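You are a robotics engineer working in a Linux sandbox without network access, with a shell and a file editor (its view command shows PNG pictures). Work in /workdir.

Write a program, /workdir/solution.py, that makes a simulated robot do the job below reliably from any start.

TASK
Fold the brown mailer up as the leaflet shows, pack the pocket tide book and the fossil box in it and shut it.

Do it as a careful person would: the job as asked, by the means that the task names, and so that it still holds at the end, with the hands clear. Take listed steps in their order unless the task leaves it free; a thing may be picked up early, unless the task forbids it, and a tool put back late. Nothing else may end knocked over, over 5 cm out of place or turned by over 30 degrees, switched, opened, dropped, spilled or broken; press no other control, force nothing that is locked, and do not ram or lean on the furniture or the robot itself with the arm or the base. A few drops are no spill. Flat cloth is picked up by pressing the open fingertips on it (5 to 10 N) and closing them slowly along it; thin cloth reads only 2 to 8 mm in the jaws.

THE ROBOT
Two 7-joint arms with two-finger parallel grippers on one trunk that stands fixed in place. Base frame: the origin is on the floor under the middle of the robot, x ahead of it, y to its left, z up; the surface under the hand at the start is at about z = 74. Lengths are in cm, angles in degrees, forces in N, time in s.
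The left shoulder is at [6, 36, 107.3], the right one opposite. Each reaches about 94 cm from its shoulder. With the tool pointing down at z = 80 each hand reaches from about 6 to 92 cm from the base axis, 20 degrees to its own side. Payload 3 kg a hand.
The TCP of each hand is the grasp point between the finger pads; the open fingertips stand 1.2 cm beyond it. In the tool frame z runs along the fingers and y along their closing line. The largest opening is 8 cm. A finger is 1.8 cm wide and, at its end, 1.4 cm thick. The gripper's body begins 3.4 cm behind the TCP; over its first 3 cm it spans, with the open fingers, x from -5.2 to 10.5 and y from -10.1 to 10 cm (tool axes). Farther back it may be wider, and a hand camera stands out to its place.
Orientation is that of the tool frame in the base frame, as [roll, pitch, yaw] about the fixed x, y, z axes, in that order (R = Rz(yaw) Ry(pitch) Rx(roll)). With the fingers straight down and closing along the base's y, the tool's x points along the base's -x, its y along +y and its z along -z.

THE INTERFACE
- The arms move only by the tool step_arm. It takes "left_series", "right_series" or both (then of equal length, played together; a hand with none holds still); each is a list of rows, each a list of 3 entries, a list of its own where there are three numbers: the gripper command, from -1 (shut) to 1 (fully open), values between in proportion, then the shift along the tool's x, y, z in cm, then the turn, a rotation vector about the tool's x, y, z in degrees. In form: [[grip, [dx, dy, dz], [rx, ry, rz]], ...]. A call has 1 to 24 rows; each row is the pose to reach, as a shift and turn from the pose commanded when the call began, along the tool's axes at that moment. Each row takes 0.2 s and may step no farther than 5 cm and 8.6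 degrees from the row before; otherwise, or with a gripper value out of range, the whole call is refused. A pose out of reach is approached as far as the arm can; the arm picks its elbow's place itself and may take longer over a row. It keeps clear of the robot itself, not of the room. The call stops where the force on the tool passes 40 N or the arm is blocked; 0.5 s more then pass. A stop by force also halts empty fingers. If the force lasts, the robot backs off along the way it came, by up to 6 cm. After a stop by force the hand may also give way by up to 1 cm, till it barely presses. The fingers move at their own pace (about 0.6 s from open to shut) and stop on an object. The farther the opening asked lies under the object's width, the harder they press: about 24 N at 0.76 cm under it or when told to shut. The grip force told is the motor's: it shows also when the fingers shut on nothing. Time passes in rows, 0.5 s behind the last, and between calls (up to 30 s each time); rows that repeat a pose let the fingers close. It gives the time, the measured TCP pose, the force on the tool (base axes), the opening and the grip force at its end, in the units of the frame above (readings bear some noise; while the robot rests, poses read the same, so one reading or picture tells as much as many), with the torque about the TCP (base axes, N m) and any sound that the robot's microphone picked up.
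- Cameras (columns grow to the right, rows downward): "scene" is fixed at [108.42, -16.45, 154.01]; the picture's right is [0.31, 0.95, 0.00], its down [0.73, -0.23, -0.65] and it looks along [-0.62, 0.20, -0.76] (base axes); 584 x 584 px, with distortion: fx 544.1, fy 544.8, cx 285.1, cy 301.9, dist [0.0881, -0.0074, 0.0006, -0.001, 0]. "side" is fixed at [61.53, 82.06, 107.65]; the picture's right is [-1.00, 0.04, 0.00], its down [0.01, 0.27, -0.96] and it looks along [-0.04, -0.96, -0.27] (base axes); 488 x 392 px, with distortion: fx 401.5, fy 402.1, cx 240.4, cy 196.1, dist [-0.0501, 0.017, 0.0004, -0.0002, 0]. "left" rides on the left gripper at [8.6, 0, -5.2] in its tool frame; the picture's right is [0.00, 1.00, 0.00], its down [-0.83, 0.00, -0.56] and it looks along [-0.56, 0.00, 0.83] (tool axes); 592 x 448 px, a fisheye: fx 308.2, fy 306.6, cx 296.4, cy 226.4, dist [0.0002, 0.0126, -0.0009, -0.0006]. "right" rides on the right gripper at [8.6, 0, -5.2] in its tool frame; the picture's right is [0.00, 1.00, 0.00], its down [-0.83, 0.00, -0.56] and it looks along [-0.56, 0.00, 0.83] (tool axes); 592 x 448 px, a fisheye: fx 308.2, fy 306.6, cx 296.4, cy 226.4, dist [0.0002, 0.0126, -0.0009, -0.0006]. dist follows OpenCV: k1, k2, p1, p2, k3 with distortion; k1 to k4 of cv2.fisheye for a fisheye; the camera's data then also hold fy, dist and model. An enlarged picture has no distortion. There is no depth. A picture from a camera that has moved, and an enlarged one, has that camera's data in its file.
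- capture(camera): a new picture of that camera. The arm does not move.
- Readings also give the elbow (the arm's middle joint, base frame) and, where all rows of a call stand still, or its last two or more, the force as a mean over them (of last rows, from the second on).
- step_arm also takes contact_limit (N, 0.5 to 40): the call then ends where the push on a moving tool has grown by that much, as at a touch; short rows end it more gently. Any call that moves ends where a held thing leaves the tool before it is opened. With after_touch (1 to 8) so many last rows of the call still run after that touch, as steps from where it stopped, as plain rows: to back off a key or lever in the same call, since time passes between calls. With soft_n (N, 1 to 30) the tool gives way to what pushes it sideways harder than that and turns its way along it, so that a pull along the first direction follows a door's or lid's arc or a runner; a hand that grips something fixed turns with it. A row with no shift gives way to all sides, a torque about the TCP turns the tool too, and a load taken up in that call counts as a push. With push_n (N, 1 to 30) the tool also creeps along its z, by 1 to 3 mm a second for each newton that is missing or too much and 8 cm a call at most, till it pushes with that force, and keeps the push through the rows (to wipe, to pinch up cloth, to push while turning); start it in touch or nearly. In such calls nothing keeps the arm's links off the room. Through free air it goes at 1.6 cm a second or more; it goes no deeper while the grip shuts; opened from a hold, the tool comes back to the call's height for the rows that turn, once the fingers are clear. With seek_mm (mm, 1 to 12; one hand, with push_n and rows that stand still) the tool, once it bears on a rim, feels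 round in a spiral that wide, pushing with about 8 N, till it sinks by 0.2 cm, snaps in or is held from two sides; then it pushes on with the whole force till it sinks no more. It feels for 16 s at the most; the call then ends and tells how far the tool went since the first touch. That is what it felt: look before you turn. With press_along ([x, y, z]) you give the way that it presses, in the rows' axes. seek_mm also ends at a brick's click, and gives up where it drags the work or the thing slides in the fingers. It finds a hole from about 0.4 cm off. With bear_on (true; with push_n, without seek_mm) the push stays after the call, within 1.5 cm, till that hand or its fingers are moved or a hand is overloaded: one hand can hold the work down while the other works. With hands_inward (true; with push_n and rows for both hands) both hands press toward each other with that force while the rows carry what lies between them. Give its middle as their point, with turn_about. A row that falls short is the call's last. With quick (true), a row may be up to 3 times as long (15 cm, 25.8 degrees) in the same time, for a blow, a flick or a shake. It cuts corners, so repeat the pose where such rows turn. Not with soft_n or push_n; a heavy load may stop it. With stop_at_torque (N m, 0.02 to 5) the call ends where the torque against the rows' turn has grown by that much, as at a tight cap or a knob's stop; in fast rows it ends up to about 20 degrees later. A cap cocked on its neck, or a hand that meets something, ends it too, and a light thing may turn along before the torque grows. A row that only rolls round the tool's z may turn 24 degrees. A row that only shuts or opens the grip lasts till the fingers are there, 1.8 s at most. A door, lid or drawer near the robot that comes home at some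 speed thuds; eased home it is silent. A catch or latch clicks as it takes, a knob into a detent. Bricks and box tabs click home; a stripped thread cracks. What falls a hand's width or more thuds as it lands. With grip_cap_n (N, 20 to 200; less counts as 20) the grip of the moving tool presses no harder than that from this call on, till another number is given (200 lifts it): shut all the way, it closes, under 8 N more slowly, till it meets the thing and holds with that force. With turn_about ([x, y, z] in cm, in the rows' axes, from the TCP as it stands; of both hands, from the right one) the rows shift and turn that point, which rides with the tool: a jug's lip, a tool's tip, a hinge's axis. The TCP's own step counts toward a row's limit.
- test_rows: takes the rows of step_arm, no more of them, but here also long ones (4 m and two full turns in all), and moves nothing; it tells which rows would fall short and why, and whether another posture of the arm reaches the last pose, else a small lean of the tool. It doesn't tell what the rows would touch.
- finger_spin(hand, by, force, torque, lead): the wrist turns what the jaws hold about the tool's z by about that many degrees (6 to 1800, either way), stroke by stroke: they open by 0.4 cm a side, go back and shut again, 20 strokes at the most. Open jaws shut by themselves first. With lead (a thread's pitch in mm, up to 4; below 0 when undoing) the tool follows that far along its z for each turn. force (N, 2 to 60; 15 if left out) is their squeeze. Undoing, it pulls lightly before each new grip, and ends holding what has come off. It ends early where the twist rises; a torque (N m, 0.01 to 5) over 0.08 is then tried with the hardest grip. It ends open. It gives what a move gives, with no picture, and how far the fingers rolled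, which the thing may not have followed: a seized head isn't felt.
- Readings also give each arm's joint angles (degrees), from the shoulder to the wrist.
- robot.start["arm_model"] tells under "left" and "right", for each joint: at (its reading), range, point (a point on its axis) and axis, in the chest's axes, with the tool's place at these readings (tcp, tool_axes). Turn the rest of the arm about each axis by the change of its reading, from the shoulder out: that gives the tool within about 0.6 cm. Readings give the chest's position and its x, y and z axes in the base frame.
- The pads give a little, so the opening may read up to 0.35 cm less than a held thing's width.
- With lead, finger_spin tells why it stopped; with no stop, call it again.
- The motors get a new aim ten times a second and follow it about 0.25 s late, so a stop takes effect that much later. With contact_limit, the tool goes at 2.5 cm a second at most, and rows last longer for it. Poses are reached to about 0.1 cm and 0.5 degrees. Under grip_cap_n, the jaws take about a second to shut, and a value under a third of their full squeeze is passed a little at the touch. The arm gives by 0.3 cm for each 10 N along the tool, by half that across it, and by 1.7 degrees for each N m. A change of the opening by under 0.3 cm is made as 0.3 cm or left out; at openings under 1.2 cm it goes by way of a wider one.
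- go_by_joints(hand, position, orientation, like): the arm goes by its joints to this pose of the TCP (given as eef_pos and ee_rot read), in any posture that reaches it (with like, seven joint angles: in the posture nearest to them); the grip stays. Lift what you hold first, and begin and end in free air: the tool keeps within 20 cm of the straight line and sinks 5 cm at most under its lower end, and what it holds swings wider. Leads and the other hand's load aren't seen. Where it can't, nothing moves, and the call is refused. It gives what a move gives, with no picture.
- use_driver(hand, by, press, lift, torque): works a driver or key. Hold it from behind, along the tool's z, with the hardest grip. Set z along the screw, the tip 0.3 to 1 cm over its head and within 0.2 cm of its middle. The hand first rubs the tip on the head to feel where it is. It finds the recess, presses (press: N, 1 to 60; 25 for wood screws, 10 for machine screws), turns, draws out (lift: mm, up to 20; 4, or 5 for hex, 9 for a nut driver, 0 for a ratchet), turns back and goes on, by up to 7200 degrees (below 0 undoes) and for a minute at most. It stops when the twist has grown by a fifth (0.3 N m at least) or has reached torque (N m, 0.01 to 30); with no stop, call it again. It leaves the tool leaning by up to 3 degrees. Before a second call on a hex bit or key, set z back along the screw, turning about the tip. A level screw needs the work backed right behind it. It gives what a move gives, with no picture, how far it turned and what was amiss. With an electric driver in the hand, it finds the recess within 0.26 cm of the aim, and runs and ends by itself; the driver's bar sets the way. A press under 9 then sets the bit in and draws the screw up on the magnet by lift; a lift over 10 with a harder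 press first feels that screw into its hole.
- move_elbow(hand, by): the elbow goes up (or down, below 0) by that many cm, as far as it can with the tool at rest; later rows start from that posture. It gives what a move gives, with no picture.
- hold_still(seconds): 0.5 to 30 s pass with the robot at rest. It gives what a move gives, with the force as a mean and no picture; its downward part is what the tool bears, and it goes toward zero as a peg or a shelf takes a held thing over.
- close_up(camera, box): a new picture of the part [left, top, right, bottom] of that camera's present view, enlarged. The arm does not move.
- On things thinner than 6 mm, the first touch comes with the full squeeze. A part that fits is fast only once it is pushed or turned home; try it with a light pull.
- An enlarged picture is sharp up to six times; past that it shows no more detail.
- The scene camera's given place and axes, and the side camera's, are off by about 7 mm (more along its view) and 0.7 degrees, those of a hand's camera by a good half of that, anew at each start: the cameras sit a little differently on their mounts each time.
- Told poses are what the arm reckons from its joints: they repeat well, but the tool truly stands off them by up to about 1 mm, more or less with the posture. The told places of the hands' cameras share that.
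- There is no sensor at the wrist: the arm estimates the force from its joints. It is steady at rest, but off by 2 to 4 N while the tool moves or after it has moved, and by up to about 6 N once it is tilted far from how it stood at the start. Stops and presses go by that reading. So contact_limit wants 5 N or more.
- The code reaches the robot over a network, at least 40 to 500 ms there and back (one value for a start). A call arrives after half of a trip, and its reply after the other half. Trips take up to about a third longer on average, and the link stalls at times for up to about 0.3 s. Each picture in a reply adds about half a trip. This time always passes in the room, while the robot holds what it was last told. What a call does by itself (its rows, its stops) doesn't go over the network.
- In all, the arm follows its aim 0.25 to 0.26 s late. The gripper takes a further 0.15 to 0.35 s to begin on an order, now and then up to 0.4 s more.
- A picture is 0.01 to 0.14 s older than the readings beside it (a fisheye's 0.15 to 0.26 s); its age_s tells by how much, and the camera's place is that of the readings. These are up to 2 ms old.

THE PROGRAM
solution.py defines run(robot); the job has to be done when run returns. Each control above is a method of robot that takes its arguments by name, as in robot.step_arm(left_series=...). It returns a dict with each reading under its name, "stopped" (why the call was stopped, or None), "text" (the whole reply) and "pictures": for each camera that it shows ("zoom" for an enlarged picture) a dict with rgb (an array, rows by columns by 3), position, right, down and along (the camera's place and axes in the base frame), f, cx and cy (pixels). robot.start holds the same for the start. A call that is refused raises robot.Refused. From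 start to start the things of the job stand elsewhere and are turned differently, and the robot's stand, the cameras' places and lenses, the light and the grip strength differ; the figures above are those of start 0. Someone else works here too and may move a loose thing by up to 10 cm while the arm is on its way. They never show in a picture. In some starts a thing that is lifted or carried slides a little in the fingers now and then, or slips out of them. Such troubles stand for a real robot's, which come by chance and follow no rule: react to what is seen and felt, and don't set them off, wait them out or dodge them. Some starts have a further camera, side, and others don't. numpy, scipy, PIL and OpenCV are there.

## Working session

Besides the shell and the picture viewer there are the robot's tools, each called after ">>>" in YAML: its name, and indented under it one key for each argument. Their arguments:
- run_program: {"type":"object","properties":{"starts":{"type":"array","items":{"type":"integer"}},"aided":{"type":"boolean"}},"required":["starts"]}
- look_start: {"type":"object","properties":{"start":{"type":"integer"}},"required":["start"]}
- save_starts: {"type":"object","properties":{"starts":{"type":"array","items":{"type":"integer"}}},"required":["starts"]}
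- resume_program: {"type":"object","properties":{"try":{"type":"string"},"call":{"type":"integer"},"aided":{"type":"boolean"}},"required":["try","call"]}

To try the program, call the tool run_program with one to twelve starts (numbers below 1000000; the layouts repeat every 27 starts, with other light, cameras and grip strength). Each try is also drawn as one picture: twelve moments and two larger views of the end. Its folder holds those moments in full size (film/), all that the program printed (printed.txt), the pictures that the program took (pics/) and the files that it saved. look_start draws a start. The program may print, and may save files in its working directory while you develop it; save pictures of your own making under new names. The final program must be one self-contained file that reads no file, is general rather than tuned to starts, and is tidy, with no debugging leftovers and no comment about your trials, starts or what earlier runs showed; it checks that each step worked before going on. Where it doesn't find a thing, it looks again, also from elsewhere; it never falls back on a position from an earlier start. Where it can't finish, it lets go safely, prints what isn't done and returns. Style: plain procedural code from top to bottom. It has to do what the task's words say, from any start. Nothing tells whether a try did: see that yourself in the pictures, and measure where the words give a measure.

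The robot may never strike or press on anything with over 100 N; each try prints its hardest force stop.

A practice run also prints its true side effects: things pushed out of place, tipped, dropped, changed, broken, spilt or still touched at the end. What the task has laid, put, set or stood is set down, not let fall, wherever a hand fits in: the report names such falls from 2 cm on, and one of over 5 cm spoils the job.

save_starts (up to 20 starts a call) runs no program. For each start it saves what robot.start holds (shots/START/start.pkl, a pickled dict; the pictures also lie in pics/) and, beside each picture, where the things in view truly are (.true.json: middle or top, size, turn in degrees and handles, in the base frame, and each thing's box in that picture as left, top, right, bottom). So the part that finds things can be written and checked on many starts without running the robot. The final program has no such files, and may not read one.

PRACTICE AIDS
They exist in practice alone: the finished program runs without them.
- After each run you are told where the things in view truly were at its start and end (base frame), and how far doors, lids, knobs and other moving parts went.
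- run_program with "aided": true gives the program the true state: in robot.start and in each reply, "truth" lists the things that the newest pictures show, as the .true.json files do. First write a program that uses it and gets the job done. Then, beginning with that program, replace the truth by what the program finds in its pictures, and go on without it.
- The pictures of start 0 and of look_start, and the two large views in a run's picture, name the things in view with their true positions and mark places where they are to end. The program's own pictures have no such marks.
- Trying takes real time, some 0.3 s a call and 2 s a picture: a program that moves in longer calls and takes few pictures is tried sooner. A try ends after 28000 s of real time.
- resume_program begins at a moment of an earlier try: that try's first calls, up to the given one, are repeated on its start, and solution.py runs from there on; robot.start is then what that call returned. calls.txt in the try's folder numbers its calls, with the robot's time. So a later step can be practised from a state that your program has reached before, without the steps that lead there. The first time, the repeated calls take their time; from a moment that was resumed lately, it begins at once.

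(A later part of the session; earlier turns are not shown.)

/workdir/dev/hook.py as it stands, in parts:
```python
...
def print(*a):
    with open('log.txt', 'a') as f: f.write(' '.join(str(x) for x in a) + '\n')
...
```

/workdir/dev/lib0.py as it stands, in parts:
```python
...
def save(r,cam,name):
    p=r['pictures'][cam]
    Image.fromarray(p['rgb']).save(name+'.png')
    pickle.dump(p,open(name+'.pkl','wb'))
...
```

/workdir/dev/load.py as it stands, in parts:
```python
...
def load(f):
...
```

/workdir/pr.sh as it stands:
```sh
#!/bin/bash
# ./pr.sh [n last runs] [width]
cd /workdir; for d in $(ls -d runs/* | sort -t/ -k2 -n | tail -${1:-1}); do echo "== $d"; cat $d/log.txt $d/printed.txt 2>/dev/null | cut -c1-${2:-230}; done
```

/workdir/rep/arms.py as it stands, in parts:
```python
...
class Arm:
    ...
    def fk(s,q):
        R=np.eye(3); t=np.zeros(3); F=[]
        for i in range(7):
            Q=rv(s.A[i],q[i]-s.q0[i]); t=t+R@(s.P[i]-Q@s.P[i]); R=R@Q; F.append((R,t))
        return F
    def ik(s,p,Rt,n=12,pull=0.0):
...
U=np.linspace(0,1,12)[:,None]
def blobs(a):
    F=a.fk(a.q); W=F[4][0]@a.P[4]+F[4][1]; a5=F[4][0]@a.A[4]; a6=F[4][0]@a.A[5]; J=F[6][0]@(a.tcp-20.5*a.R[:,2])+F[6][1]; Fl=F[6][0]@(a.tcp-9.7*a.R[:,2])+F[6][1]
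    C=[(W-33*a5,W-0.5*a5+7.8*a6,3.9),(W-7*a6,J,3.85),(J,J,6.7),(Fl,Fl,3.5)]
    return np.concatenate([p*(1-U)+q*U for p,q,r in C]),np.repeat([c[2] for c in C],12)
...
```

>>> run_program:
  starts: [0,7]
  aided: true

```text
start 0: the program ran to its end; ended at 230 s after 115 calls; force stops 0; side effects: none; picture: runs/062_start0/film.png
truly, at the start (base frame, cm): brown mailer middle [49.6, 3.9, 74.1], turned -98.0 degrees; pocket tide book middle [64.6, 28.4, 75.6], turned 113.0 degrees; brown mailer inside top [50.0, 3.8, 74.3], turned -98.0 degrees; fossil box middle [55.1, -28.9, 75.6], turned -147.0 degrees; brown mailer left inner wall middle [52.2, 22.0, 74.1], turned to 0.0 degrees (shut 90.0, open 0.0); brown mailer left wall top middle [51.7, 18.8, 74.1], turned to 0.0 degrees (shut 90.0, open 0.0); brown mailer left outer wall middle [51.3, 15.5, 74.1], turned to -0.0 degrees (shut 90.0, open 0.0); brown mailer left back ear middle [59.5, 13.5, 74.1], turned to 0.0 degrees (shut 90.0, open 0.0); loan board middle [64.6, 28.4, 74.4], turned 29.0 degrees; brown mailer left front ear middle [42.8, 15.9, 74.1], turned to -0.0 degrees (shut 90.0, open 0.0); brown mailer left lid wing middle [67.9, 11.1, 74.1], turned to 0.0 degrees (shut 90.0, open 0.0); brown mailer right back ear middle [56.4, -8.2, 74.1], turned to 0.0 degrees (shut 90.0, open 0.0); brown mailer back wall middle [58.1, 2.6, 74.1], turned to -0.0 degrees (shut 90.0, open 0.0); brown mailer right lid wing middle [65.1, -8.4, 74.1], turned to 0.0 degrees (shut 90.0, open 0.0); brown mailer right inner wall middle [46.9, -14.3, 74.1], turned to 0.0 degrees (shut 90.0, open 0.0); brown mailer right wall top middle [47.4, -11.1, 74.1], turned to 0.0 degrees (shut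 90.0, open 0.0)
truly, at the end (base frame, cm): brown mailer middle [49.8, 1.9, 74.2], turned -91.0 degrees; pocket tide book middle [64.6, 28.4, 75.6], turned 113.0 degrees; brown mailer inside top [50.2, 1.9, 74.3], turned -91.0 degrees; fossil box middle [55.1, -28.9, 75.6], turned -147.0 degrees; brown mailer left front ear middle [42.3, 13.0, 76.2], turned to -0.0 degrees (shut 90.0, open 0.0); brown mailer right front ear middle [42.0, -9.0, 76.2], turned to -0.0 degrees (shut 90.0, open 0.0); brown mailer left inner wall middle [50.1, 20.2, 74.2], turned to 0.0 degrees (shut 90.0, open 0.0); brown mailer right inner wall middle [49.5, -16.4, 74.2], turned to 0.0 degrees (shut 90.0, open 0.0); brown mailer left wall top middle [50.0, 17.0, 74.2], turned to -0.0 degrees (shut 90.0, open 0.0); brown mailer right wall top middle [49.6, -13.2, 74.2], turned to -0.0 degrees (shut 90.0, open 0.0); brown mailer left outer wall middle [50.0, 13.7, 74.2], turned to 0.3 degrees (shut 90.0, open 0.0); brown mailer right outer wall middle [49.6, -9.9, 74.2], turned to 0.3 degrees (shut 90.0, open 0.0); brown mailer front wall middle [42.1, 2.0, 76.3], turned to 46.0 degrees (shut 90.0, open 0.0); loan board middle [55.1, -28.9, 74.4], turned 116.0 degrees; brown mailer left back ear middle [58.4, 12.8, 74.2], turned to 0.0 degrees (shut 90.0, open 0.0); brown mailer right back ear middle [58.1, -9.2, 74.1], turned to 0.0 degrees (shut 90.0, open 0.0)
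truly, parts that move: brown mailer left inner wall turns from 90 (shut) to 0 (open) degrees: 0 at the start, 0 to 0 on the way, 0 at the end; brown mailer left wall top turns from 90 (shut) to 0 (open) degrees: 0 at the start, 0 to 0 on the way, -0 at the end; brown mailer left outer wall turns from 90 (shut) to 0 (open) degrees: -0 at the start, -0 to 1.3 on the way, 0.3 at the end; brown mailer left back ear turns from 90 (shut) to 0 (open) degrees: 0 at the start, 0 to 0 on the way, 0 at the end; brown mailer left front ear turns from 90 (shut) to 0 (open) degrees: -0 at the start, -0 to -0 on the way, -0 at the end; brown mailer left lid wing turns from 90 (shut) to 0 (open) degrees: 0 at the start, 0 to 0 on the way, 0 at the end; brown mailer right back ear turns from 90 (shut) to 0 (open) degrees: 0 at the start, 0 to 0 on the way, 0 at the end; brown mailer back wall turns from 90 (shut) to 0 (open) degrees: -0 at the start, -0 to 11.7 on the way, -0 at the end

start 7: the program ran to its end; ended at 188 s after 93 calls; force stops 0; side effects: none; picture: runs/062_start7/film.png
truly, at the start (base frame, cm): brown mailer middle [58.2, 11.3, 74.1], turned -84.0 degrees; pocket tide book middle [69.9, 43.0, 75.6], turned -30.0 degrees; brown mailer inside top [58.6, 11.3, 74.3], turned -84.0 degrees; fossil box middle [61.7, -22.6, 75.6], turned -144.0 degrees; loan board middle [61.7, -22.6, 74.4], turned 119.0 degrees; brown mailer right inner wall middle [60.1, -6.9, 74.1], turned to 0.0 degrees (shut 90.0, open 0.0); brown mailer left inner wall middle [56.3, 29.5, 74.1], turned to 0.0 degrees (shut 90.0, open 0.0); brown mailer right wall top middle [59.8, -3.7, 74.1], turned to 0.0 degrees (shut 90.0, open 0.0); brown mailer left wall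 top middle [56.6, 26.3, 74.1], turned to 0.0 degrees (shut 90.0, open 0.0); brown mailer right outer wall middle [59.5, -0.4, 74.1], turned to -0.0 degrees (shut 90.0, open 0.0); brown mailer left front ear middle [48.6, 21.3, 74.1], turned to -0.0 degrees (shut 90.0, open 0.0); brown mailer left outer wall middle [57.0, 23.0, 74.1], turned to -0.0 degrees (shut 90.0, open 0.0); brown mailer right back ear middle [67.8, 1.3, 74.1], turned to 0.0 degrees (shut 90.0, open 0.0); brown mailer right front ear middle [50.9, -0.5, 74.1], turned to -0.0 degrees (shut 90.0, open 0.0); loan board middle [69.9, 43.0, 74.4], turned -114.0 degrees; brown mailer left back ear middle [65.5, 23.1, 74.1], turned to 0.0 degrees (shut 90.0, open 0.0)
truly, at the end (base frame, cm): brown mailer middle [51.0, 2.3, 74.2], turned -92.0 degrees; pocket tide book middle [69.9, 43.0, 75.6], turned -30.0 degrees; brown mailer inside top [51.4, 2.3, 74.3], turned -92.0 degrees; fossil box middle [61.7, -22.6, 75.6], turned -144.0 degrees; brown mailer right front ear middle [43.0, -8.4, 76.2], turned to 0.0 degrees (shut 90.0, open 0.0); brown mailer left front ear middle [43.9, 13.6, 76.2], turned to 0.0 degrees (shut 90.0, open 0.0); brown mailer right inner wall middle [50.2, -16.0, 74.3], turned to 0.0 degrees (shut 90.0, open 0.0); brown mailer left inner wall middle [51.8, 20.6, 74.3], turned to 0.0 degrees (shut 90.0, open 0.0); brown mailer right wall top middle [50.4, -12.8, 74.2], turned to -0.0 degrees (shut 90.0, open 0.0); brown mailer left wall top middle [51.7, 17.4, 74.2], turned to -0.0 degrees (shut 90.0, open 0.0); brown mailer left outer wall middle [51.5, 14.1, 74.2], turned to 0.7 degrees (shut 90.0, open 0.0); brown mailer right outer wall middle [50.5, -9.5, 74.2], turned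 to 0.7 degrees (shut 90.0, open 0.0); brown mailer front wall middle [43.4, 2.6, 76.3], turned to 46.4 degrees (shut 90.0, open 0.0); brown mailer left back ear middle [59.9, 12.9, 74.2], turned to 0.0 degrees (shut 90.0, open 0.0); brown mailer right back ear middle [59.0, -9.0, 74.2], turned to 0.0 degrees (shut 90.0, open 0.0); loan board middle [61.7, -22.6, 74.4], turned 119.0 degrees
truly, parts that move: brown mailer right inner wall turns from 90 (shut) to 0 (open) degrees: 0 at the start, 0 to 0 on the way, 0 at the end; brown mailer left inner wall turns from 90 (shut) to 0 (open) degrees: 0 at the start, 0 to 0 on the way, 0 at the end; brown mailer right wall top turns from 90 (shut) to 0 (open) degrees: 0 at the start, 0 to 0 on the way, -0 at the end; brown mailer left wall top turns from 90 (shut) to 0 (open) degrees: 0 at the start, 0 to 0 on the way, -0 at the end; brown mailer right outer wall turns from 90 (shut) to 0 (open) degrees: -0 at the start, -0 to 1.2 on the way, 0.7 at the end; brown mailer left front ear turns from 90 (shut) to 0 (open) degrees: -0 at the start, -0 to -0 on the way, 0 at the end; brown mailer left outer wall turns from 90 (shut) to 0 (open) degrees: -0 at the start, -0 to 1.1 on the way, 0.7 at the end; brown mailer right back ear turns from 90 (shut) to 0 (open) degrees: 0 at the start, 0 to 0.1 on the way, 0 at the end
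```

```bash
cd /workdir; ./pr.sh 2 250
```

```text
== runs/062_start0
  [0 t20 cal] (49.6,3.9,-98) e(-0.03,0.01,-0.3)  q0.98
  mount [ 0.09  0.28  0.26 -0.21  0.07 -0.11  0.18 -0.02 -0.21  0.    0.01  0.23] goal [ 40.   0. -90.] [ 50.   2. -90.] {'tide book': array([64., 28.]), 'fossil box': array([ 56., -26.])}
> slide the blank over the desk's edge c18 t=25
  [1 t50 lr] (42.5,0.9,-90) e(-0.08,0.02,0.2)  q0.99
> slide the blank over the desk's edge c30 t=50
  [2 t70 lr] (40.7,0.0,-90) e(-0.14,0.07,0.2)  q0.99
> raise the front wall c41 t=70
  [3 t74 l] (40.7,0.0,-90) e(-0.14,0.14,0.1)  q0.99
  [4 t102 lr] (40.8,0.0,-90) e(-0.08,0.07,-0.2) f=46(-0) q0.99
> slide the blank back c54 t=102
  [5 t124 lr] (46.1,0.9,-92) e(-0.06,0.11,-0.2)  q1.00
> slide the blank back c65 t=124
  [6 t144 lr] (49.4,1.8,-91) e(-0.04,0.01,0.3)  q0.99
> start the back crease c76 t=144
  [7 t149 l] (49.4,1.8,-91) e(-0.02,-0.03,0.3)  q1.00
  !! c82 left hand out of reach, approached as far as the arm can: row 5 (row 5: the arm would meet the other arm; short by 0.3 cm and 0.0 degrees)
start the back crease: a pose is out of reach
  !! c83 left hand out of reach, approached as far as the arm can: row 4 (row 4: the arm would meet the other arm; short by 1.1 cm and 0.0 degrees)
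  [8 t172 lr] (49.5,1.8,-91) e(-0.02,-0.00,0.3) f=46(-1) q1.00
> start the back crease c89 t=172
  [9 t178 l] (49.5,1.8,-91) e(-0.02,-0.01,0.3)  q0.99
  !! c95 left hand out of reach, approached as far as the arm can: row 6 (row 6: the arm would meet the other arm; short by 1.4 cm and 1.0 degrees)
start the back crease: a pose is out of reach
  [10 t200 lr] (49.6,1.8,-91) e(-0.05,0.09,0.2) f=46(-0) q1.00
> start the back crease c102 t=200
  [11 t206 l] (49.6,1.8,-91) e(-0.04,0.09,0.1)  q0.99
  !! c108 left hand out of reach, approached as far as the arm can: row 6 (row 6: the arm would meet the other arm; short by 1.3 cm and 1.0 degrees)
start the back crease: a pose is out of reach
  [12 t228 lr] (49.8,1.9,-91) e(-0.06,0.08,0.1) f=46(-1) q0.99
NOT DONE could not start the back crease
== runs/062_start7
  [0 t20 cal] (58.2,11.3,-84) e(0.02,-0.02,-0.0)  q0.91
  mount [-0.21 -0.2   0.17  0.06  0.23  0.3   0.28  0.12  0.57  0.08 -0.    0.08] goal [ 50.   2. -92.] [ 51.5   4.  -92. ] {'tide book': array([70., 42.]), 'fossil box': array([ 60., -20.])}
> slide the blank over the desk's edge c18 t=26
  [1 t49 lr] (51.9,2.9,-90) e(-0.03,0.02,0.3)  q0.99
> slide the blank over the desk's edge c30 t=49
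  [2 t68 lr] (50.5,2.1,-92) e(-0.06,0.03,0.1)  q0.99
> raise the front wall c41 t=68
  [3 t73 l] (50.5,2.1,-92) e(-0.06,0.06,-0.0)  q0.99
  [4 t98 lr] (50.7,2.1,-92) e(0.01,0.05,-0.4) f=46(+0) q0.99
> start the back crease c54 t=98
  [5 t104 l] (50.7,2.1,-92) e(0.00,0.00,-0.5)  q0.99
  !! c60 left hand out of reach, approached as far as the arm can: row 4 (row 4: the arm would meet the other arm; short by 1.3 cm and 1.0 degrees)
start the back crease: a pose is out of reach
  !! c61 left hand out of reach, approached as far as the arm can: row 4 (row 4: the arm would meet the other arm; short by 1.4 cm and 0.0 degrees)
  [6 t130 lr] (50.8,2.2,-92) e(0.04,-0.02,-0.4) f=46(+0) q0.99
> start the back crease c67 t=130
  [7 t135 l] (50.8,2.2,-92) e(0.07,-0.08,-0.5)  q0.99
  !! c73 left hand out of reach, approached as far as the arm can: row 4 (row 4: the arm would meet the other arm; short by 1.3 cm and 1.0 degrees)
start the back crease: a pose is out of reach
  !! c74 left hand out of reach, approached as far as the arm can: row 4 (row 4: the arm would meet the other arm; short by 0.7 cm and 0.0 degrees)
  [8 t159 lr] (50.9,2.3,-92) e(0.03,0.01,-0.5) f=46(+0) q1.00
> start the back crease c80 t=159
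  [9 t165 l] (50.9,2.3,-92) e(0.02,-0.04,-0.6)  q1.00
  !! c86 left hand out of reach, approached as far as the arm can: row 4 (row 4: the arm would meet the other arm; short by 1.3 cm and 1.0 degrees)
start the back crease: a pose is out of reach
  !! c87 left hand out of reach, approached as far as the arm can: row 4 (row 4: the arm would meet the other arm; short by 0.7 cm and 0.0 degrees)
  [10 t187 lr] (51.0,2.3,-92) e(0.03,0.05,-0.4) f=46(-0) q0.99
NOT DONE could not start the back crease
```

View /workdir/runs/062_start7/film.png

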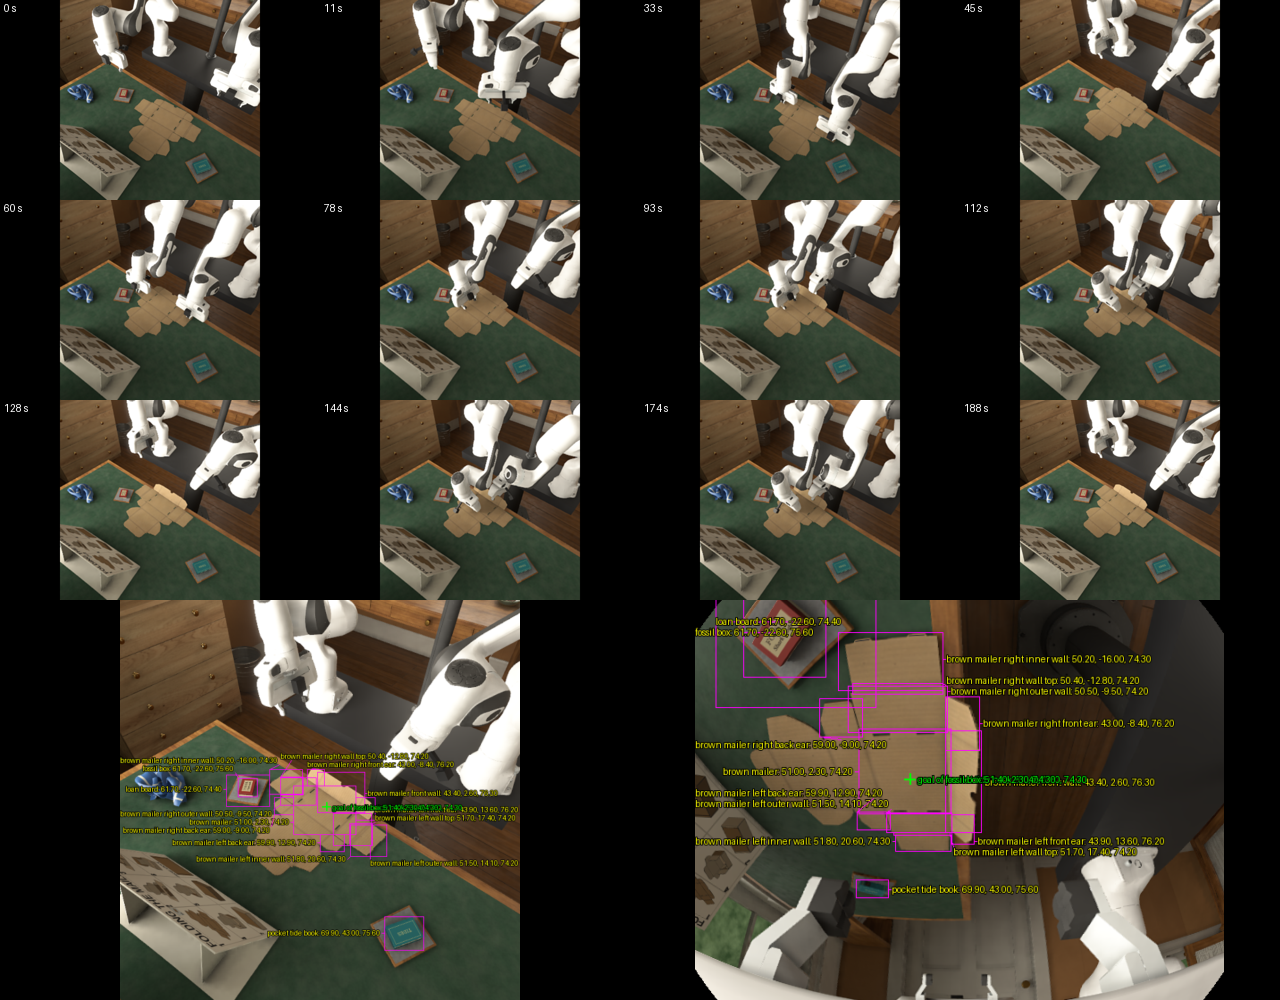

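```bash
cd /workdir; cat > dev/j0.py <<'E'
import sys,re; sys.path[:0]=['/workdir/rep']
import arms,numpy as np
from scipy.spatial.transform import Rotation as Rot
np.set_printoptions(precision=0,suppress=True,linewidth=200)
L,R=arms.Arm('left'),arms.Arm('right'); print(np.degrees(L.lim).T, np.degrees(L.q0))
for run in sys.argv[1:]:
    bad={int(x) for x in re.findall(r'!! c(\d+) .*meet',open(f'runs/{run}/log.txt').read())}
    for l in open(f'runs/{run}/joints.txt'):
        c,lp,lr,lq,lf,rp,rr,rq,rf=eval(l); L.q=np.radians(lq); R.q=np.radians(rq)
        (A,r),(B,_)=arms.blobs(L),arms.blobs(R); D=np.linalg.norm(A[:,None]-B[None],axis=2)-r[:,None]-r[None]; i,j=np.unravel_index(D.argmin(),D.shape)
        if c in bad or D.min()<4 or 44<c<53: print(c,c in bad,round(D.min(),1),(i//12,i%12),(j//12,j%12),np.array(lp),np.array(lq),np.array(rp),np.array(rq))
E
python3 dev/j0.py 062_start0 | sed 's/np.int64//g' | head -40
```

```text
[[-164.  -99. -164.    6. -164.  -33. -209.]
 [ 164.   99.  164.  174.  164.  179.  119.]] [ 12.   3.   5. 128.  -0.  49.  17.]
42 False -0.1 ((0), (0)) ((0), (11)) [ 33.  19. 101.] [ 77. -66. -56. 165. -45.  62. -28.] [47. -6. 85.] [  91.   27.  -55.  136.   80.   40. -118.]
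45 False 1.7 ((0), (0)) ((0), (8)) [ 33.  19. 101.] [ 77. -66. -56. 165. -45.  62. -28.] [47. -6. 76.] [  83.   42.  -45.  130.   96.   43. -129.]
46 False 4.7 ((0), (11)) ((0), (9)) [33.  3. 75.] [ 158.  -62. -115.  147. -122.   73.   43.] [47. -6. 76.] [  83.   42.  -45.  130.   96.   43. -129.]
47 False 1.0 ((0), (3)) ((1), (0)) [37.  3. 80.] [ 141.  -66. -106.  144. -102.   57.   19.] [47. -6. 76.] [  82.   42.  -45.  130.   97.   43. -129.]
48 False 3.2 ((0), (10)) ((0), (9)) [34.  3. 79.] [ 150.  -60. -107.  148. -112.   66.   34.] [47. -6. 76.] [  82.   42.  -45.  130.   97.   43. -129.]
49 False 0.2 ((0), (2)) ((1), (0)) [31.  6. 85.] [134. -64. -94. 151. -80.  66.  12.] [47. -6. 76.] [  82.   42.  -45.  130.   97.   43. -129.]
50 False 2.1 ((0), (2)) ((1), (0)) [31.  6. 85.] [134. -64. -94. 151. -80.  66.  12.] [47. -6. 81.] [  88.   34.  -51.  134.   88.   42. -123.]
51 False 16.1 ((0), (0)) ((2), (0)) [ 34.  19. 101.] [ 89. -84. -64. 162. -59.  78. -17.] [ 34. -19. 101.] [ 50. -45. -27. 168.  -8.  47. -56.]
77 False 0.9 ((0), (0)) ((0), (11)) [ 43.  21. 101.] [ 90. -69. -70. 150. -55.  68. -30.] [57. -3. 85.] [  37.   33.   -6.  105.   13.   55. -157.]
82 True 1.8 ((0), (7)) ((0), (11)) [44.  7. 83.] [ 136.  -50. -107.  144. -108.   46.   20.] [57. -3. 76.] [  37.   43.   -6.  103.   16.   47. -159.]
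83 True 1.9 ((0), (7)) ((0), (11)) [44.  7. 84.] [ 136.  -50. -106.  144. -108.   46.   20.] [57. -3. 76.] [  37.   43.   -6.  103.   16.   47. -159.]
85 False 0.1 ((0), (0)) ((0), (11)) [ 43.  21. 101.] [ 87. -62. -69. 151. -50.  63. -34.] [58. -3. 82.] [  36.   37.   -6.  101.   14.   55. -158.]
90 False -0.3 ((0), (0)) ((0), (11)) [ 43.  21. 101.] [ 87. -62. -69. 151. -50.  63. -34.] [57. -3. 85.] [  36.   33.   -6.  104.   13.   56. -156.]
95 True 2.2 ((0), (7)) ((0), (11)) [44.  7. 83.] [ 140.  -43. -111.  143. -106.   39.   22.] [57. -3. 76.] [  36.   43.   -4.  102.   14.   47. -158.]
96 False 2.7 ((0), (5)) ((0), (11)) [42.  8. 90.] [123. -34. -92. 150. -91.  36.  15.] [57. -3. 76.] [  36.   43.   -4.  102.   14.   47. -158.]
98 False 0.2 ((0), (0)) ((0), (11)) [ 43.  21. 101.] [ 86. -60. -68. 151. -47.  61. -36.] [58. -3. 82.] [  34.   37.   -4.  101.   12.   55. -157.]
103 False 0.0 ((0), (0)) ((0), (11)) [ 43.  21. 101.] [ 86. -60. -68. 151. -47.  61. -36.] [57. -3. 85.] [  34.   33.   -3.  104.   11.   55. -155.]
108 True 2.2 ((0), (7)) ((0), (11)) [44.  7. 84.] [ 142.  -39. -112.  142. -103.   35.   21.] [57. -3. 76.] [  34.   43.   -2.  102.   12.   47. -157.]
109 False 2.9 ((0), (5)) ((0), (11)) [42.  8. 90.] [123. -30. -92. 150. -89.  32.  14.] [57. -3. 76.] [  34.   43.   -2.  102.   12.   47. -157.]
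111 False 0.3 ((0), (0)) ((0), (11)) [ 43.  21. 101.] [ 85. -58. -68. 152. -46.  60. -37.] [59. -3. 82.] [  34.   37.   -4.  100.   12.   55. -156.]
```

```bash
cd /workdir; cat > dev/j1.py <<'E'
import sys,re; sys.path[:0]=['/workdir/rep']
import arms,numpy as np
np.set_printoptions(precision=0,suppress=True,linewidth=200)
L,R=arms.Arm('left'),arms.Arm('right')
def pts(a):
    F=a.fk(a.q); return F[2][0]@a.P[3]+F[2][1], F[4][0]@a.P[4]+F[4][1]
print(L.P.round(1).tolist(), L.A.round(2).tolist())
run=sys.argv[1]; lo,hi=map(int,sys.argv[2:4]); last=None
for l in open(f'runs/{run}/joints.txt'):
    c,lp,lr,lq,lf,rp,rr,rq,rf=eval(l); L.q=np.radians(lq); R.q=np.radians(rq)
    if lo<=c<=hi: print(c,'L',np.array(lp),'E,W',*pts(L),np.array(lq),'| R',np.array(rp),'E,W',*pts(R))
E
python3 dev/j1.py 062_start7 0 60 | sed 's/\.//g; s/  */ /g' | awk 'NR<14 || NR%2==0'
```

```text
[[60, 360, 1073], [60, 360, 1073], [74, 357, 1389], [152, 333, 1385], [482, 233, 1196], [482, 233, 1196], [566, 207, 1089]] [[00, 00, -10], [02, 098, 00], [-004, 001, -10], [029, 096, -00], [-072, 022, 066], [029, 096, 00], [00, -00, 10]]
1 L [ 49 38 105] E,W [ 4 36 140] [ 41 38 125] [ -4 -18 1 142 0 56 -3] | R [ 65 -21 102] E,W [ 21 -33 136] [ 56 -23 123]
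2 L [ 44 20 106] E,W [ 0 34 139] [ 36 22 127] [ 7 -24 15 144 7 60 17] | R [ 44 -20 106] E,W [ 1 -36 140] [ 36 -23 127]
6 L [ 63 22 103] E,W [ 19 33 137] [ 55 24 124] [ 10 9 4 113 -1 58 -126] | R [ 63 -22 103] E,W [ 19 -33 137] [ 54 -24 124]
10 L [53 24 99] E,W [ 11 34 139] [ 44 26 120] [ 11 -5 4 137 0 48 -46] | R [ 53 -24 99] E,W [ 11 -35 139] [ 44 -26 120]
14 L [ 48 19 101] E,W [ 6 36 140] [ 39 25 121] [ 18 -14 0 145 20 46 -86] | R [ 48 -19 101] E,W [ 7 -37 140] [ 39 -26 121]
18 L [ 49 30 101] E,W [ 6 37 140] [ 40 34 121] [ 11 -16 -7 146 18 48 -92] | R [ 53 -9 101] E,W [ 14 -32 139] [ 45 -16 121]
19 L [60 31 84] E,W [ 24 32 134] [ 48 31 104] [ 18 20 -12 134 7 19 5] | R [58 -8 84] E,W [ 22 -22 132] [ 47 -12 104]
20 L [60 31 76] E,W [ 30 31 129] [48 30 95] [ 14 33 -6 131 10 9 2] | R [58 -8 76] E,W [ 26 -20 127] [ 47 -11 95]
21 L [57 26 76] E,W [ 28 29 130] [45 26 95] [ 20 31 -7 135 10 6 6] | R [ 53 -13 76] E,W [ 25 -21 130] [ 41 -16 95]
22 L [54 21 76] E,W [ 27 27 131] [43 23 95] [ 26 30 -6 138 9 5 8] | R [ 47 -17 76] E,W [ 23 -23 132] [ 36 -19 95]
23 L [54 21 84] E,W [ 21 29 136] [ 43 24 104] [ 31 16 -12 141 5 16 11] | R [ 47 -17 84] E,W [ 16 -27 137] [ 36 -20 104]
24 L [ 44 22 101] E,W [ 4 43 139] [ 36 30 121] [ 41 -24 -26 152 6 46 -78] | R [ 43 -16 101] E,W [ 10 -51 136] [ 37 -27 120]
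31 L [50 22 84] E,W [ 18 30 137] [ 38 25 104] [ 37 10 -18 150 2 12 19] | R [ 56 -16 84] E,W [ 16 -16 131] [ 44 -15 104]
33 L [48 21 76] E,W [ 25 27 132] [37 24 95] [ 28 26 -6 148 8 -1 14] | R [ 53 -17 76] E,W [ 20 -14 127] [ 42 -14 95]
35 L [ 44 22 101] E,W [ 5 48 138] [ 36 30 120] [ 59 -30 -43 153 -8 46 -68] | R [ 43 -17 101] E,W [ -3 -22 135] [ 34 -20 122]
45 L [ 44 22 101] E,W [ 5 48 138] [ 36 30 120] [ 59 -30 -43 153 -8 46 -68] | R [56 -4 76] E,W [ 21 -12 124] [49 -8 96]
47 L [47 5 80] E,W [ 21 23 133] [35 12 99] [ 43 22 -4 142 6 2 -60] | R [57 -4 76] E,W [ 21 -12 124] [49 -8 96]
49 L [41 8 85] E,W [ 14 26 137] [ 33 13 106] [ 70 8 -29 148 11 24 -62] | R [57 -4 76] E,W [ 21 -12 124] [49 -8 96]
51 L [ 44 22 101] E,W [ 5 47 138] [ 36 30 120] [ 58 -29 -42 152 -7 46 -69] | R [ 43 -17 101] E,W [ 7 -47 138] [ 35 -27 120]
58 L [ 44 22 101] E,W [ 5 47 138] [ 36 30 120] [ 58 -29 -42 152 -7 46 -69] | R [58 -3 76] E,W [ 24 -13 121] [54 -4 98]
60 L [45 7 82] E,W [ 29 42 130] [ 40 18 101] [ -32 38 60 141 -108 33 26] | R [58 -3 76] E,W [ 24 -13 121] [54 -4 98]
```

```bash
cd /workdir; python3 dev/j1.py 062_start0 18 83 | sed 's/\.//g; s/  */ /g' | awk 'NR>1 && ($1==18||$1==24||$1==35||$1==42||$1==46||$1==51||$1==59||$1==70||$1==77||$1>=80)'; python3 dev/j0.py 062_start7 | sed 's/np.int64//g' | grep True | head -3; python3 -c "
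import pickle;s=pickle.load(open('shots/0/start.pkl','rb'));print([k for k in s]);print(s['arm_model']['left'])"
```

```text
18 L [ 45 24 101] E,W [ 4 39 140] [ 37 30 121] [ 24 -20 -12 149 14 50 -95] | R [ 40 -14 101] E,W [ 1 -39 139] [ 31 -22 120]
24 L [ 34 20 101] E,W [ 6 62 126] [ 30 32 119] [ 74 -62 -55 164 -41 59 -34] | R [ 34 -19 101] E,W [ -4 -49 136] [ 26 -28 120]
35 L [ 33 19 101] E,W [ 7 64 124] [ 29 32 119] [ 77 -66 -56 165 -45 62 -28] | R [ 33 -19 101] E,W [ -2 -53 134] [ 26 -30 120]
42 L [ 33 19 101] E,W [ 7 64 124] [ 29 32 119] [ 77 -66 -56 165 -45 62 -28] | R [47 -6 85] E,W [ 12 -17 133] [ 39 -10 105]
46 L [33 3 75] E,W [ 36 40 119] [28 9 96] [ 158 -62 -115 147 -122 73 43] | R [47 -6 76] E,W [ 15 -12 127] [40 -9 97]
51 L [ 34 19 101] E,W [ 13 67 114] [ 31 33 119] [ 89 -84 -64 162 -59 78 -17] | R [ 34 -19 101] E,W [ -2 -52 135] [ 26 -29 120]
59 L [ 42 21 101] E,W [ 13 64 122] [ 38 34 119] [ 89 -68 -69 152 -54 67 -30] | R [ 42 -17 101] E,W [ 3 -40 140] [ 34 -25 121]
70 L [ 43 21 101] E,W [ 14 64 121] [ 38 34 119] [ 90 -69 -70 150 -55 68 -30] | R [ 43 -17 101] E,W [ 3 -40 140] [ 34 -25 121]
77 L [ 43 21 101] E,W [ 14 64 121] [ 38 34 119] [ 90 -69 -70 150 -55 68 -30] | R [57 -3 85] E,W [ 26 -22 129] [ 54 -7 107]
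80 L [ 43 21 101] E,W [ 14 64 121] [ 38 34 119] [ 90 -69 -70 150 -55 68 -30] | R [57 -3 76] E,W [ 29 -20 125] [54 -6 98]
81 L [42 7 79] E,W [ 32 46 124] [37 16 99] [ 143 -53 -113 144 -116 50 28] | R [57 -3 76] E,W [ 28 -20 125] [53 -6 98]
82 L [44 7 83] E,W [ 30 48 126] [ 39 18 102] [ 136 -50 -107 144 -108 46 20] | R [57 -3 76] E,W [ 28 -20 125] [53 -6 98]
83 L [44 7 84] E,W [ 30 48 126] [ 39 18 103] [ 136 -50 -106 144 -108 46 20] | R [57 -3 76] E,W [ 28 -20 125] [53 -6 98]
60 True 2.4 ((0), (8)) ((0), (11)) [45.  7. 82.] [ -32.   38.   60.  141. -108.   33.   26.] [58. -3. 76.] [  61.   52.  -35.   98.   43.   57. -173.]
61 True 2.4 ((0), (8)) ((0), (11)) [45.  7. 82.] [ -32.   38.   60.  141. -108.   33.   26.] [58. -3. 76.] [  61.   52.  -35.   98.   43.   57. -173.]
73 True 2.2 ((0), (8)) ((0), (11)) [45.  8. 81.] [ -18.   28.   46.  140. -106.   22.   30.] [58. -3. 76.] [  61.   52.  -35.   98.   44.   57. -173.]
['stopped', 'text', 'clock', 'left_eef_pos', 'left_ee_rot', 'left_wrist_force', 'left_moment', 'left_finger_gap', 'left_grasp_force', 'left_joint angles', 'left_elbow', 'right_eef_pos', 'right_ee_rot', 'right_wrist_force', 'right_moment', 'right_finger_gap', 'right_grasp_force', 'right_joint angles', 'right_elbow', 'chest position', 'chest axes', 'pictures', 'arm_model']
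{'at': [11.71, 2.54, 5.14, 128.39, -0.34, 49.12, 17.07], 'range': [[-164.0, 164.0], [-99.0, 99.0], [-164.0, 164.0], [6.0, 174.0], [-164.0, 164.0], [-33.0, 179.0], [-209.0, 119.0]], 'point': [[6.0, 36.0, 0.0], [6.0, 36.0, 0.0], [7.37, 35.72, 31.57], [15.26, 33.33, 31.21], [48.18, 23.28, 12.29], [48.18, 23.28, 12.29], [56.59, 20.7, 1.58]], 'axis': [[0.0, 0.0, -1.0], [0.203, 0.9792, 0.0], [-0.0434, 0.009, -0.999], [0.2898, 0.9571, -0.004], [-0.7224, 0.2215, 0.655], [0.2935, 0.956, 0.0005], [0.0006, -0.0007, 1.0]], 'slides': [False, False, False, False, False, False, False], 'tcp': [56.58, 20.71, -8.42], 'tool_axes': [[-1.0, 0.0, 0.0006], [0.0, 1.0, 0.0007], [-0.0006, 0.0007, -1.0]]}
```

```bash
cd /workdir; ls runs/062_start7/film; python3 -c "
from PIL import Image
import glob
f=sorted(glob.glob('runs/062_start7/film/*'));g=sorted(glob.glob('runs/062_start0/film/*'))
ims=[Image.open(x).convert('RGB') for x in (f[7],g[9])]
print(ims[0].size,g)
o=Image.new('RGB',(ims[0].width*2,ims[0].height));[o.paste(i,(k*ims[0].width,0)) for k,i in enumerate(ims)];o.save('tmp/a.png')"
```

```text
00_0s.png
01_11s.png
02_33s.png
03_45s.png
04_60s.png
05_78s.png
06_93s.png
07_112s.png
08_128s.png
09_144s.png
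10_174s.png
11_188s.png
(640, 400) ['runs/062_start0/film/00_0s.png', 'runs/062_start0/film/01_16s.png', 'runs/062_start0/film/02_33s.png', 'runs/062_start0/film/03_55s.png', 'runs/062_start0/film/04_73s.png', 'runs/062_start0/film/05_88s.png', 'runs/062_start0/film/06_107s.png', 'runs/062_start0/film/07_122s.png', 'runs/062_start0/film/08_144s.png', 'runs/062_start0/film/09_177s.png', 'runs/062_start0/film/10_199s.png', 'runs/062_start0/film/11_230s.png']
```

```bash
cd /workdir; python3 - <<'E'
import sys; sys.path[:0]=['rep']
import arms,numpy as np
np.set_printoptions(precision=1,suppress=True,linewidth=200)
L,R=arms.Arm('left'),arms.Arm('right')
print(L.A[4],R.A[4],L.A[5],R.A[5]); print(arms.blobs(L)[0][[0,11,12,23,24,36]]); print(arms.blobs(R)[0][[0,11,12,23,24,36]])
for lq,rq in (([136,-50,-107,144,-108,46,20],[37,43,-6,103,16,47,-159]),([-32,38,60,141,-108,33,26],[61,52,-35,98,43,57,-173])):
    L.q=np.radians(lq); R.q=np.radians(rq); print(arms.blobs(L)[0][[0,7,11,12,23,24,36]].round().tolist()); print(arms.blobs(R)[0][[0,7,11,12,23,24,36]].round().tolist())
E
grep -l "test_rows" dev/*.py runs/*/solution.py | head; ls -la rep
```

```text
[-0.7  0.2  0.7] [ 0.8  0.3 -0.6] [0.3 1.  0. ] [-0.4  0.9 -0. ]
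[[ 72.   16.   98. ]
 [ 50.8  30.6 119.3]
 [ 46.1  16.6 119.6]
 [ 56.6  20.7 119.4]
 [ 56.6  20.7 119.4]
 [ 56.6  20.7 108.6]]
[[ 24.  -29.3 142.2]
 [ 46.4 -12.2 124.2]
 [ 52.1 -25.9 123.9]
 [ 57.8 -16.2 123.7]
 [ 57.8 -16.2 123.7]
 [ 57.8 -16.2 112.9]]
[[40.0, -7.0, 81.0], [43.0, 7.0, 96.0], [46.0, 15.0, 105.0], [33.0, 20.0, 99.0], [36.0, 10.0, 102.0], [36.0, 10.0, 102.0], [40.0, 8.0, 92.0]]
[[37.0, -15.0, 125.0], [46.0, -5.0, 108.0], [51.0, 1.0, 99.0], [56.0, -13.0, 97.0], [61.0, -3.0, 96.0], [61.0, -3.0, 96.0], [59.0, -3.0, 85.0]]
[[43.0, -1.0, 74.0], [46.0, 8.0, 93.0], [47.0, 14.0, 104.0], [35.0, 21.0, 98.0], [37.0, 10.0, 100.0], [37.0, 10.0, 100.0], [41.0, 9.0, 90.0]]
[[32.0, -7.0, 122.0], [46.0, -0.0, 107.0], [54.0, 3.0, 98.0], [55.0, -12.0, 98.0], [63.0, -4.0, 96.0], [63.0, -4.0, 96.0], [60.0, -4.0, 85.0]]
dev/e16.py
dev/lib0.py
runs/014_start0/solution.py
runs/015_start0/solution.py
runs/016_start0/solution.py
runs/017_start0/solution.py
runs/018_start0/solution.py
runs/019_start0/solution.py
runs/020_start0/solution.py
runs/021_start0/solution.py
total 48
drwxr-xr-x  2 agent agent  4096 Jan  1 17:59 .
drwxr-xr-x 11 agent agent  4096 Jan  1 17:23 ..
-rw-r--r--  1 agent agent  2942 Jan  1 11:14 arms.py
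-rw-r--r--  1 agent agent  5142 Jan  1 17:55 full.py
-rw-r--r--  1 agent agent  1370 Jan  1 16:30 go.py
-rw-r--r--  1 agent agent  2943 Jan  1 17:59 kin.py
-rw-r--r--  1 agent agent 16184 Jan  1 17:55 sim.py
-rw-r--r--  1 agent agent   421 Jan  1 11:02 t0.py
```

View /workdir/tmp/a.png

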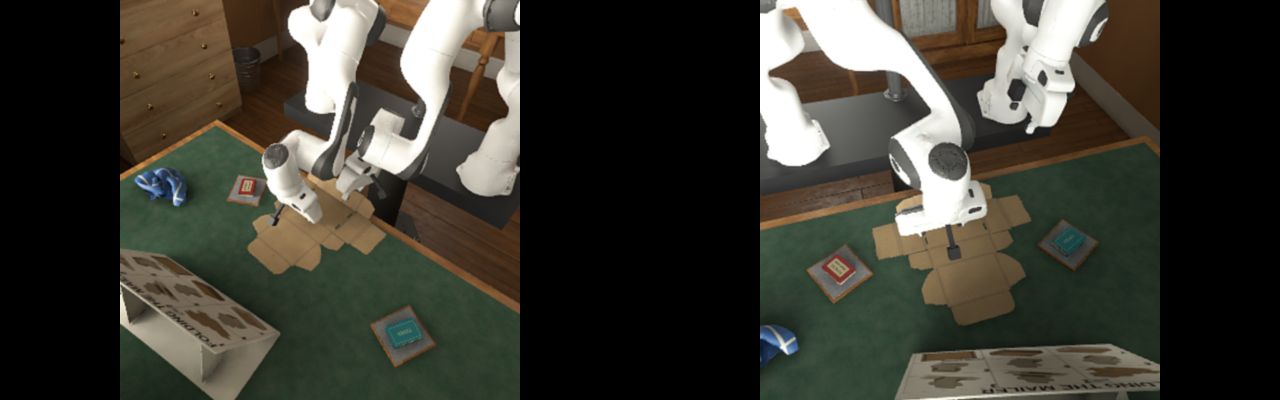

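```bash
cd /workdir; python3 - <<'E'
p='rep/arms.py'; s=open(p).read()
a=s.index("def blobs(a)")
s=s[:a]+'''NAMES=['fore','l6','J','flange','palm','cam','block']
def blobs(a):
    F=a.fk(a.q); W=F[4][0]@a.P[4]+F[4][1]; a5=F[4][0]@a.A[4]*np.sign(a.A[4][0]); a6=F[4][0]@a.A[5]; T=lambda *p: F[6][0]@(a.tcp+a.R@np.array(p,float))+F[6][1]; J=T(0,0,-20.5); Fl=T(0,0,-9.7)
    C=[(W-33*a5,W-0.5*a5+7.8*a6,3.9),(W-7*a6,J,3.85),(J,J,6.7),(Fl,J,4),(T(0,-7.5,-7),T(0,7.5,-7),3.2),(T(4,0,-6.5),T(8.6,0,-5.5),1.8),(T(-3,0,-6),T(-3,0,-8),2.2)]
    return np.concatenate([p*(1-U)+q*U for p,q,r in C]),np.repeat([c[2] for c in C],12)
def gapbetween(L,R,who=False):
    (A,r),(B,_)=blobs(L),blobs(R); D=np.linalg.norm(A[:,None]-B[None],axis=2)-r[:,None]-r[None]; i,j=np.unravel_index(D.argmin(),D.shape)
    return (D.min(),NAMES[i//12],NAMES[j//12]) if who else D.min()
'''
open(p,'w').write(s)
E
cat > dev/j0.py <<'E'
import sys,re; sys.path[:0]=['/workdir/rep']
import arms,numpy as np
L,R=arms.Arm('left'),arms.Arm('right')
for run in sys.argv[1:]:
    bad={int(x) for x in re.findall(r'!! c(\d+) .*meet',open(f'runs/{run}/log.txt').read())}; o=[]
    for l in open(f'runs/{run}/joints.txt'):
        c,lp,lr,lq,lf,rp,rr,rq,rf=eval(l); L.q=np.radians(lq); R.q=np.radians(rq); d,a,b=arms.gapbetween(L,R,True)
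        if c in bad or d<4.5: o.append(f'c{c}{"*" if c in bad else ""} {d:.1f} {a}~{b}')
    print(run,'; '.join(o))
E
python3 dev/j0.py 062_start0 062_start7
```

```text
062_start0 c47 2.3 J~fore; c48 4.0 fore~fore; c49 1.7 J~fore; c50 3.6 J~fore; c82* 2.5 palm~fore; c83* 2.4 palm~fore; c95* 2.8 palm~fore; c96 2.5 palm~fore; c108* 2.6 palm~fore; c109 2.6 palm~fore
062_start7 c47 1.6 J~fore; c49 1.9 J~fore; c50 3.0 J~fore; c59 -1.6 fore~fore; c60* 2.9 palm~fore; c61* 2.9 palm~fore; c72 3.4 fore~fore; c73* 2.8 palm~fore; c74* 2.6 palm~fore; c85 -0.5 fore~fore; c86* 1.2 fore~fore; c87* 1.6 fore~fore
```

```bash
cd /workdir; cat > dev/j2.py <<'E'
import sys,re,pickle; sys.path[:0]=['/workdir/rep']
import arms,numpy as np
from scipy.spatial.transform import Rotation as Rot, Slerp
np.set_printoptions(precision=0,suppress=True,linewidth=200)
for n in range(0,14,3):
    m=pickle.load(open(f'/workdir/shots/{n}/start.pkl','rb')); print(n,[np.sign(np.array(m['arm_model'][h]['axis'])[[0,2,4,6],[2,2,0,2]]) for h in('left','right')],np.array(m['left_joint angles']),np.array(m['right_joint angles']),m['chest position'])
print(np.degrees(arms.Arm('right').lim).T)
def E(a): F=a.fk(a.q); return F[2][0]@a.P[3]+F[2][1]
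rows=[eval(l) for l in open('runs/062_start7/joints.txt')]
for h,o in(('left',1),('right',5)):
    a=arms.Arm(h); out=[]
    for r0,r1 in zip(rows[:32],rows[1:]):
        if np.linalg.norm(np.subtract(r0[o],r1[o]))<6: continue
        a.q=np.radians(r1[o+2]); e1=E(a); res=[]
        for pull in(0,.03):
            a.q=np.radians(r0[o+2]); sl=Slerp([0,1],Rot.from_euler('xyz',[r0[o+1],r1[o+1]],degrees=True))
            for t in np.linspace(0,1,25)[1:]: a.ik(np.array(r0[o])*(1-t)+np.array(r1[o])*t,sl(t).as_matrix(),pull=pull)
            res.append(round(E(a)[1]-e1[1]))
        out.append(f'c{r1[0]}:y{e1[1]:.0f}{res}')
    print(h,*out)
E
python3 dev/j2.py
```

```text
0 [array([-1., -1., -1.,  1.]), array([ 1.,  1.,  1., -1.])] [ 12.   2.   5. 128.  -0.  49.  17.] [ 16.   3.   5. 120.  -0.  56.  21.] [-0.01, 0.0, 107.29]
3 [array([-1., -1., -1.,  1.]), array([ 1.,  1.,  1., -1.])] [  6.  -8.   5. 134.   1.  54.  11.] [ 18.   5.   5. 116.  -0.  58.  22.] [0.01, -0.01, 107.29]
6 [array([-1., -1., -1.,  1.]), array([ 1.,  1.,  1., -1.])] [ 22.  -6.   5. 128.   1.  58.  27.] [  7.   1.   4. 131.  -0.  49.  11.] [0.01, 0.01, 107.3]
9 [array([-1., -1., -1.,  1.]), array([ 1.,  1.,  1., -1.])] [  5. -14.   5. 147.   2.  47.   8.] [ 18.   5.   5. 123.  -0.  52.  23.] [-0.01, -0.01, 107.29]
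12 [array([-1., -1., -1.,  1.]), array([ 1.,  1.,  1., -1.])] [  2. -12.   1. 143.   0.  48.   3.] [ 12.  -2.   5. 126.   0.  56.  17.] [0.0, -0.01, 107.31]
[[-164.  -99. -164.    6. -164.  -33. -209.]
 [ 164.   99.  164.  174.  164.  179.  119.]]
left c2:y34[0, 1] c6:y33[0, 0] c10:y34[0, 0] c14:y36[0, 0] c18:y37[0, 1] c19:y32[0, 0] c20:y31[0, 1] c21:y29[0, 1] c23:y29[0, 1] c24:y43[-3, -4] c31:y30[0, 1] c32:y27[0, 1] c34:y30[0, 1] c35:y48[-5, -7] c46:y10[0, -1] c47:y23[0, 2] c49:y26[0, 2] c51:y47[-1, -5] c59:y22[-3, -5] c62:y59[1, 1]
right c2:y-36[0, 0] c6:y-33[0, 0] c10:y-35[0, 0] c14:y-37[0, 0] c18:y-32[0, 0] c19:y-22[0, -2] c20:y-20[0, -2] c21:y-21[0, -1] c22:y-23[0, -1] c23:y-27[0, -1] c24:y-51[6, 9] c31:y-16[0, -6] c32:y-13[0, -7] c34:y-17[0, -7] c35:y-22[-6, -26] c42:y-14[0, -5] c45:y-12[0, -9] c51:y-47[24, 4] c55:y-15[0, -6] c58:y-13[0, -10] c63:y-14[0, -10] c64:y-47[-1, 6]
```

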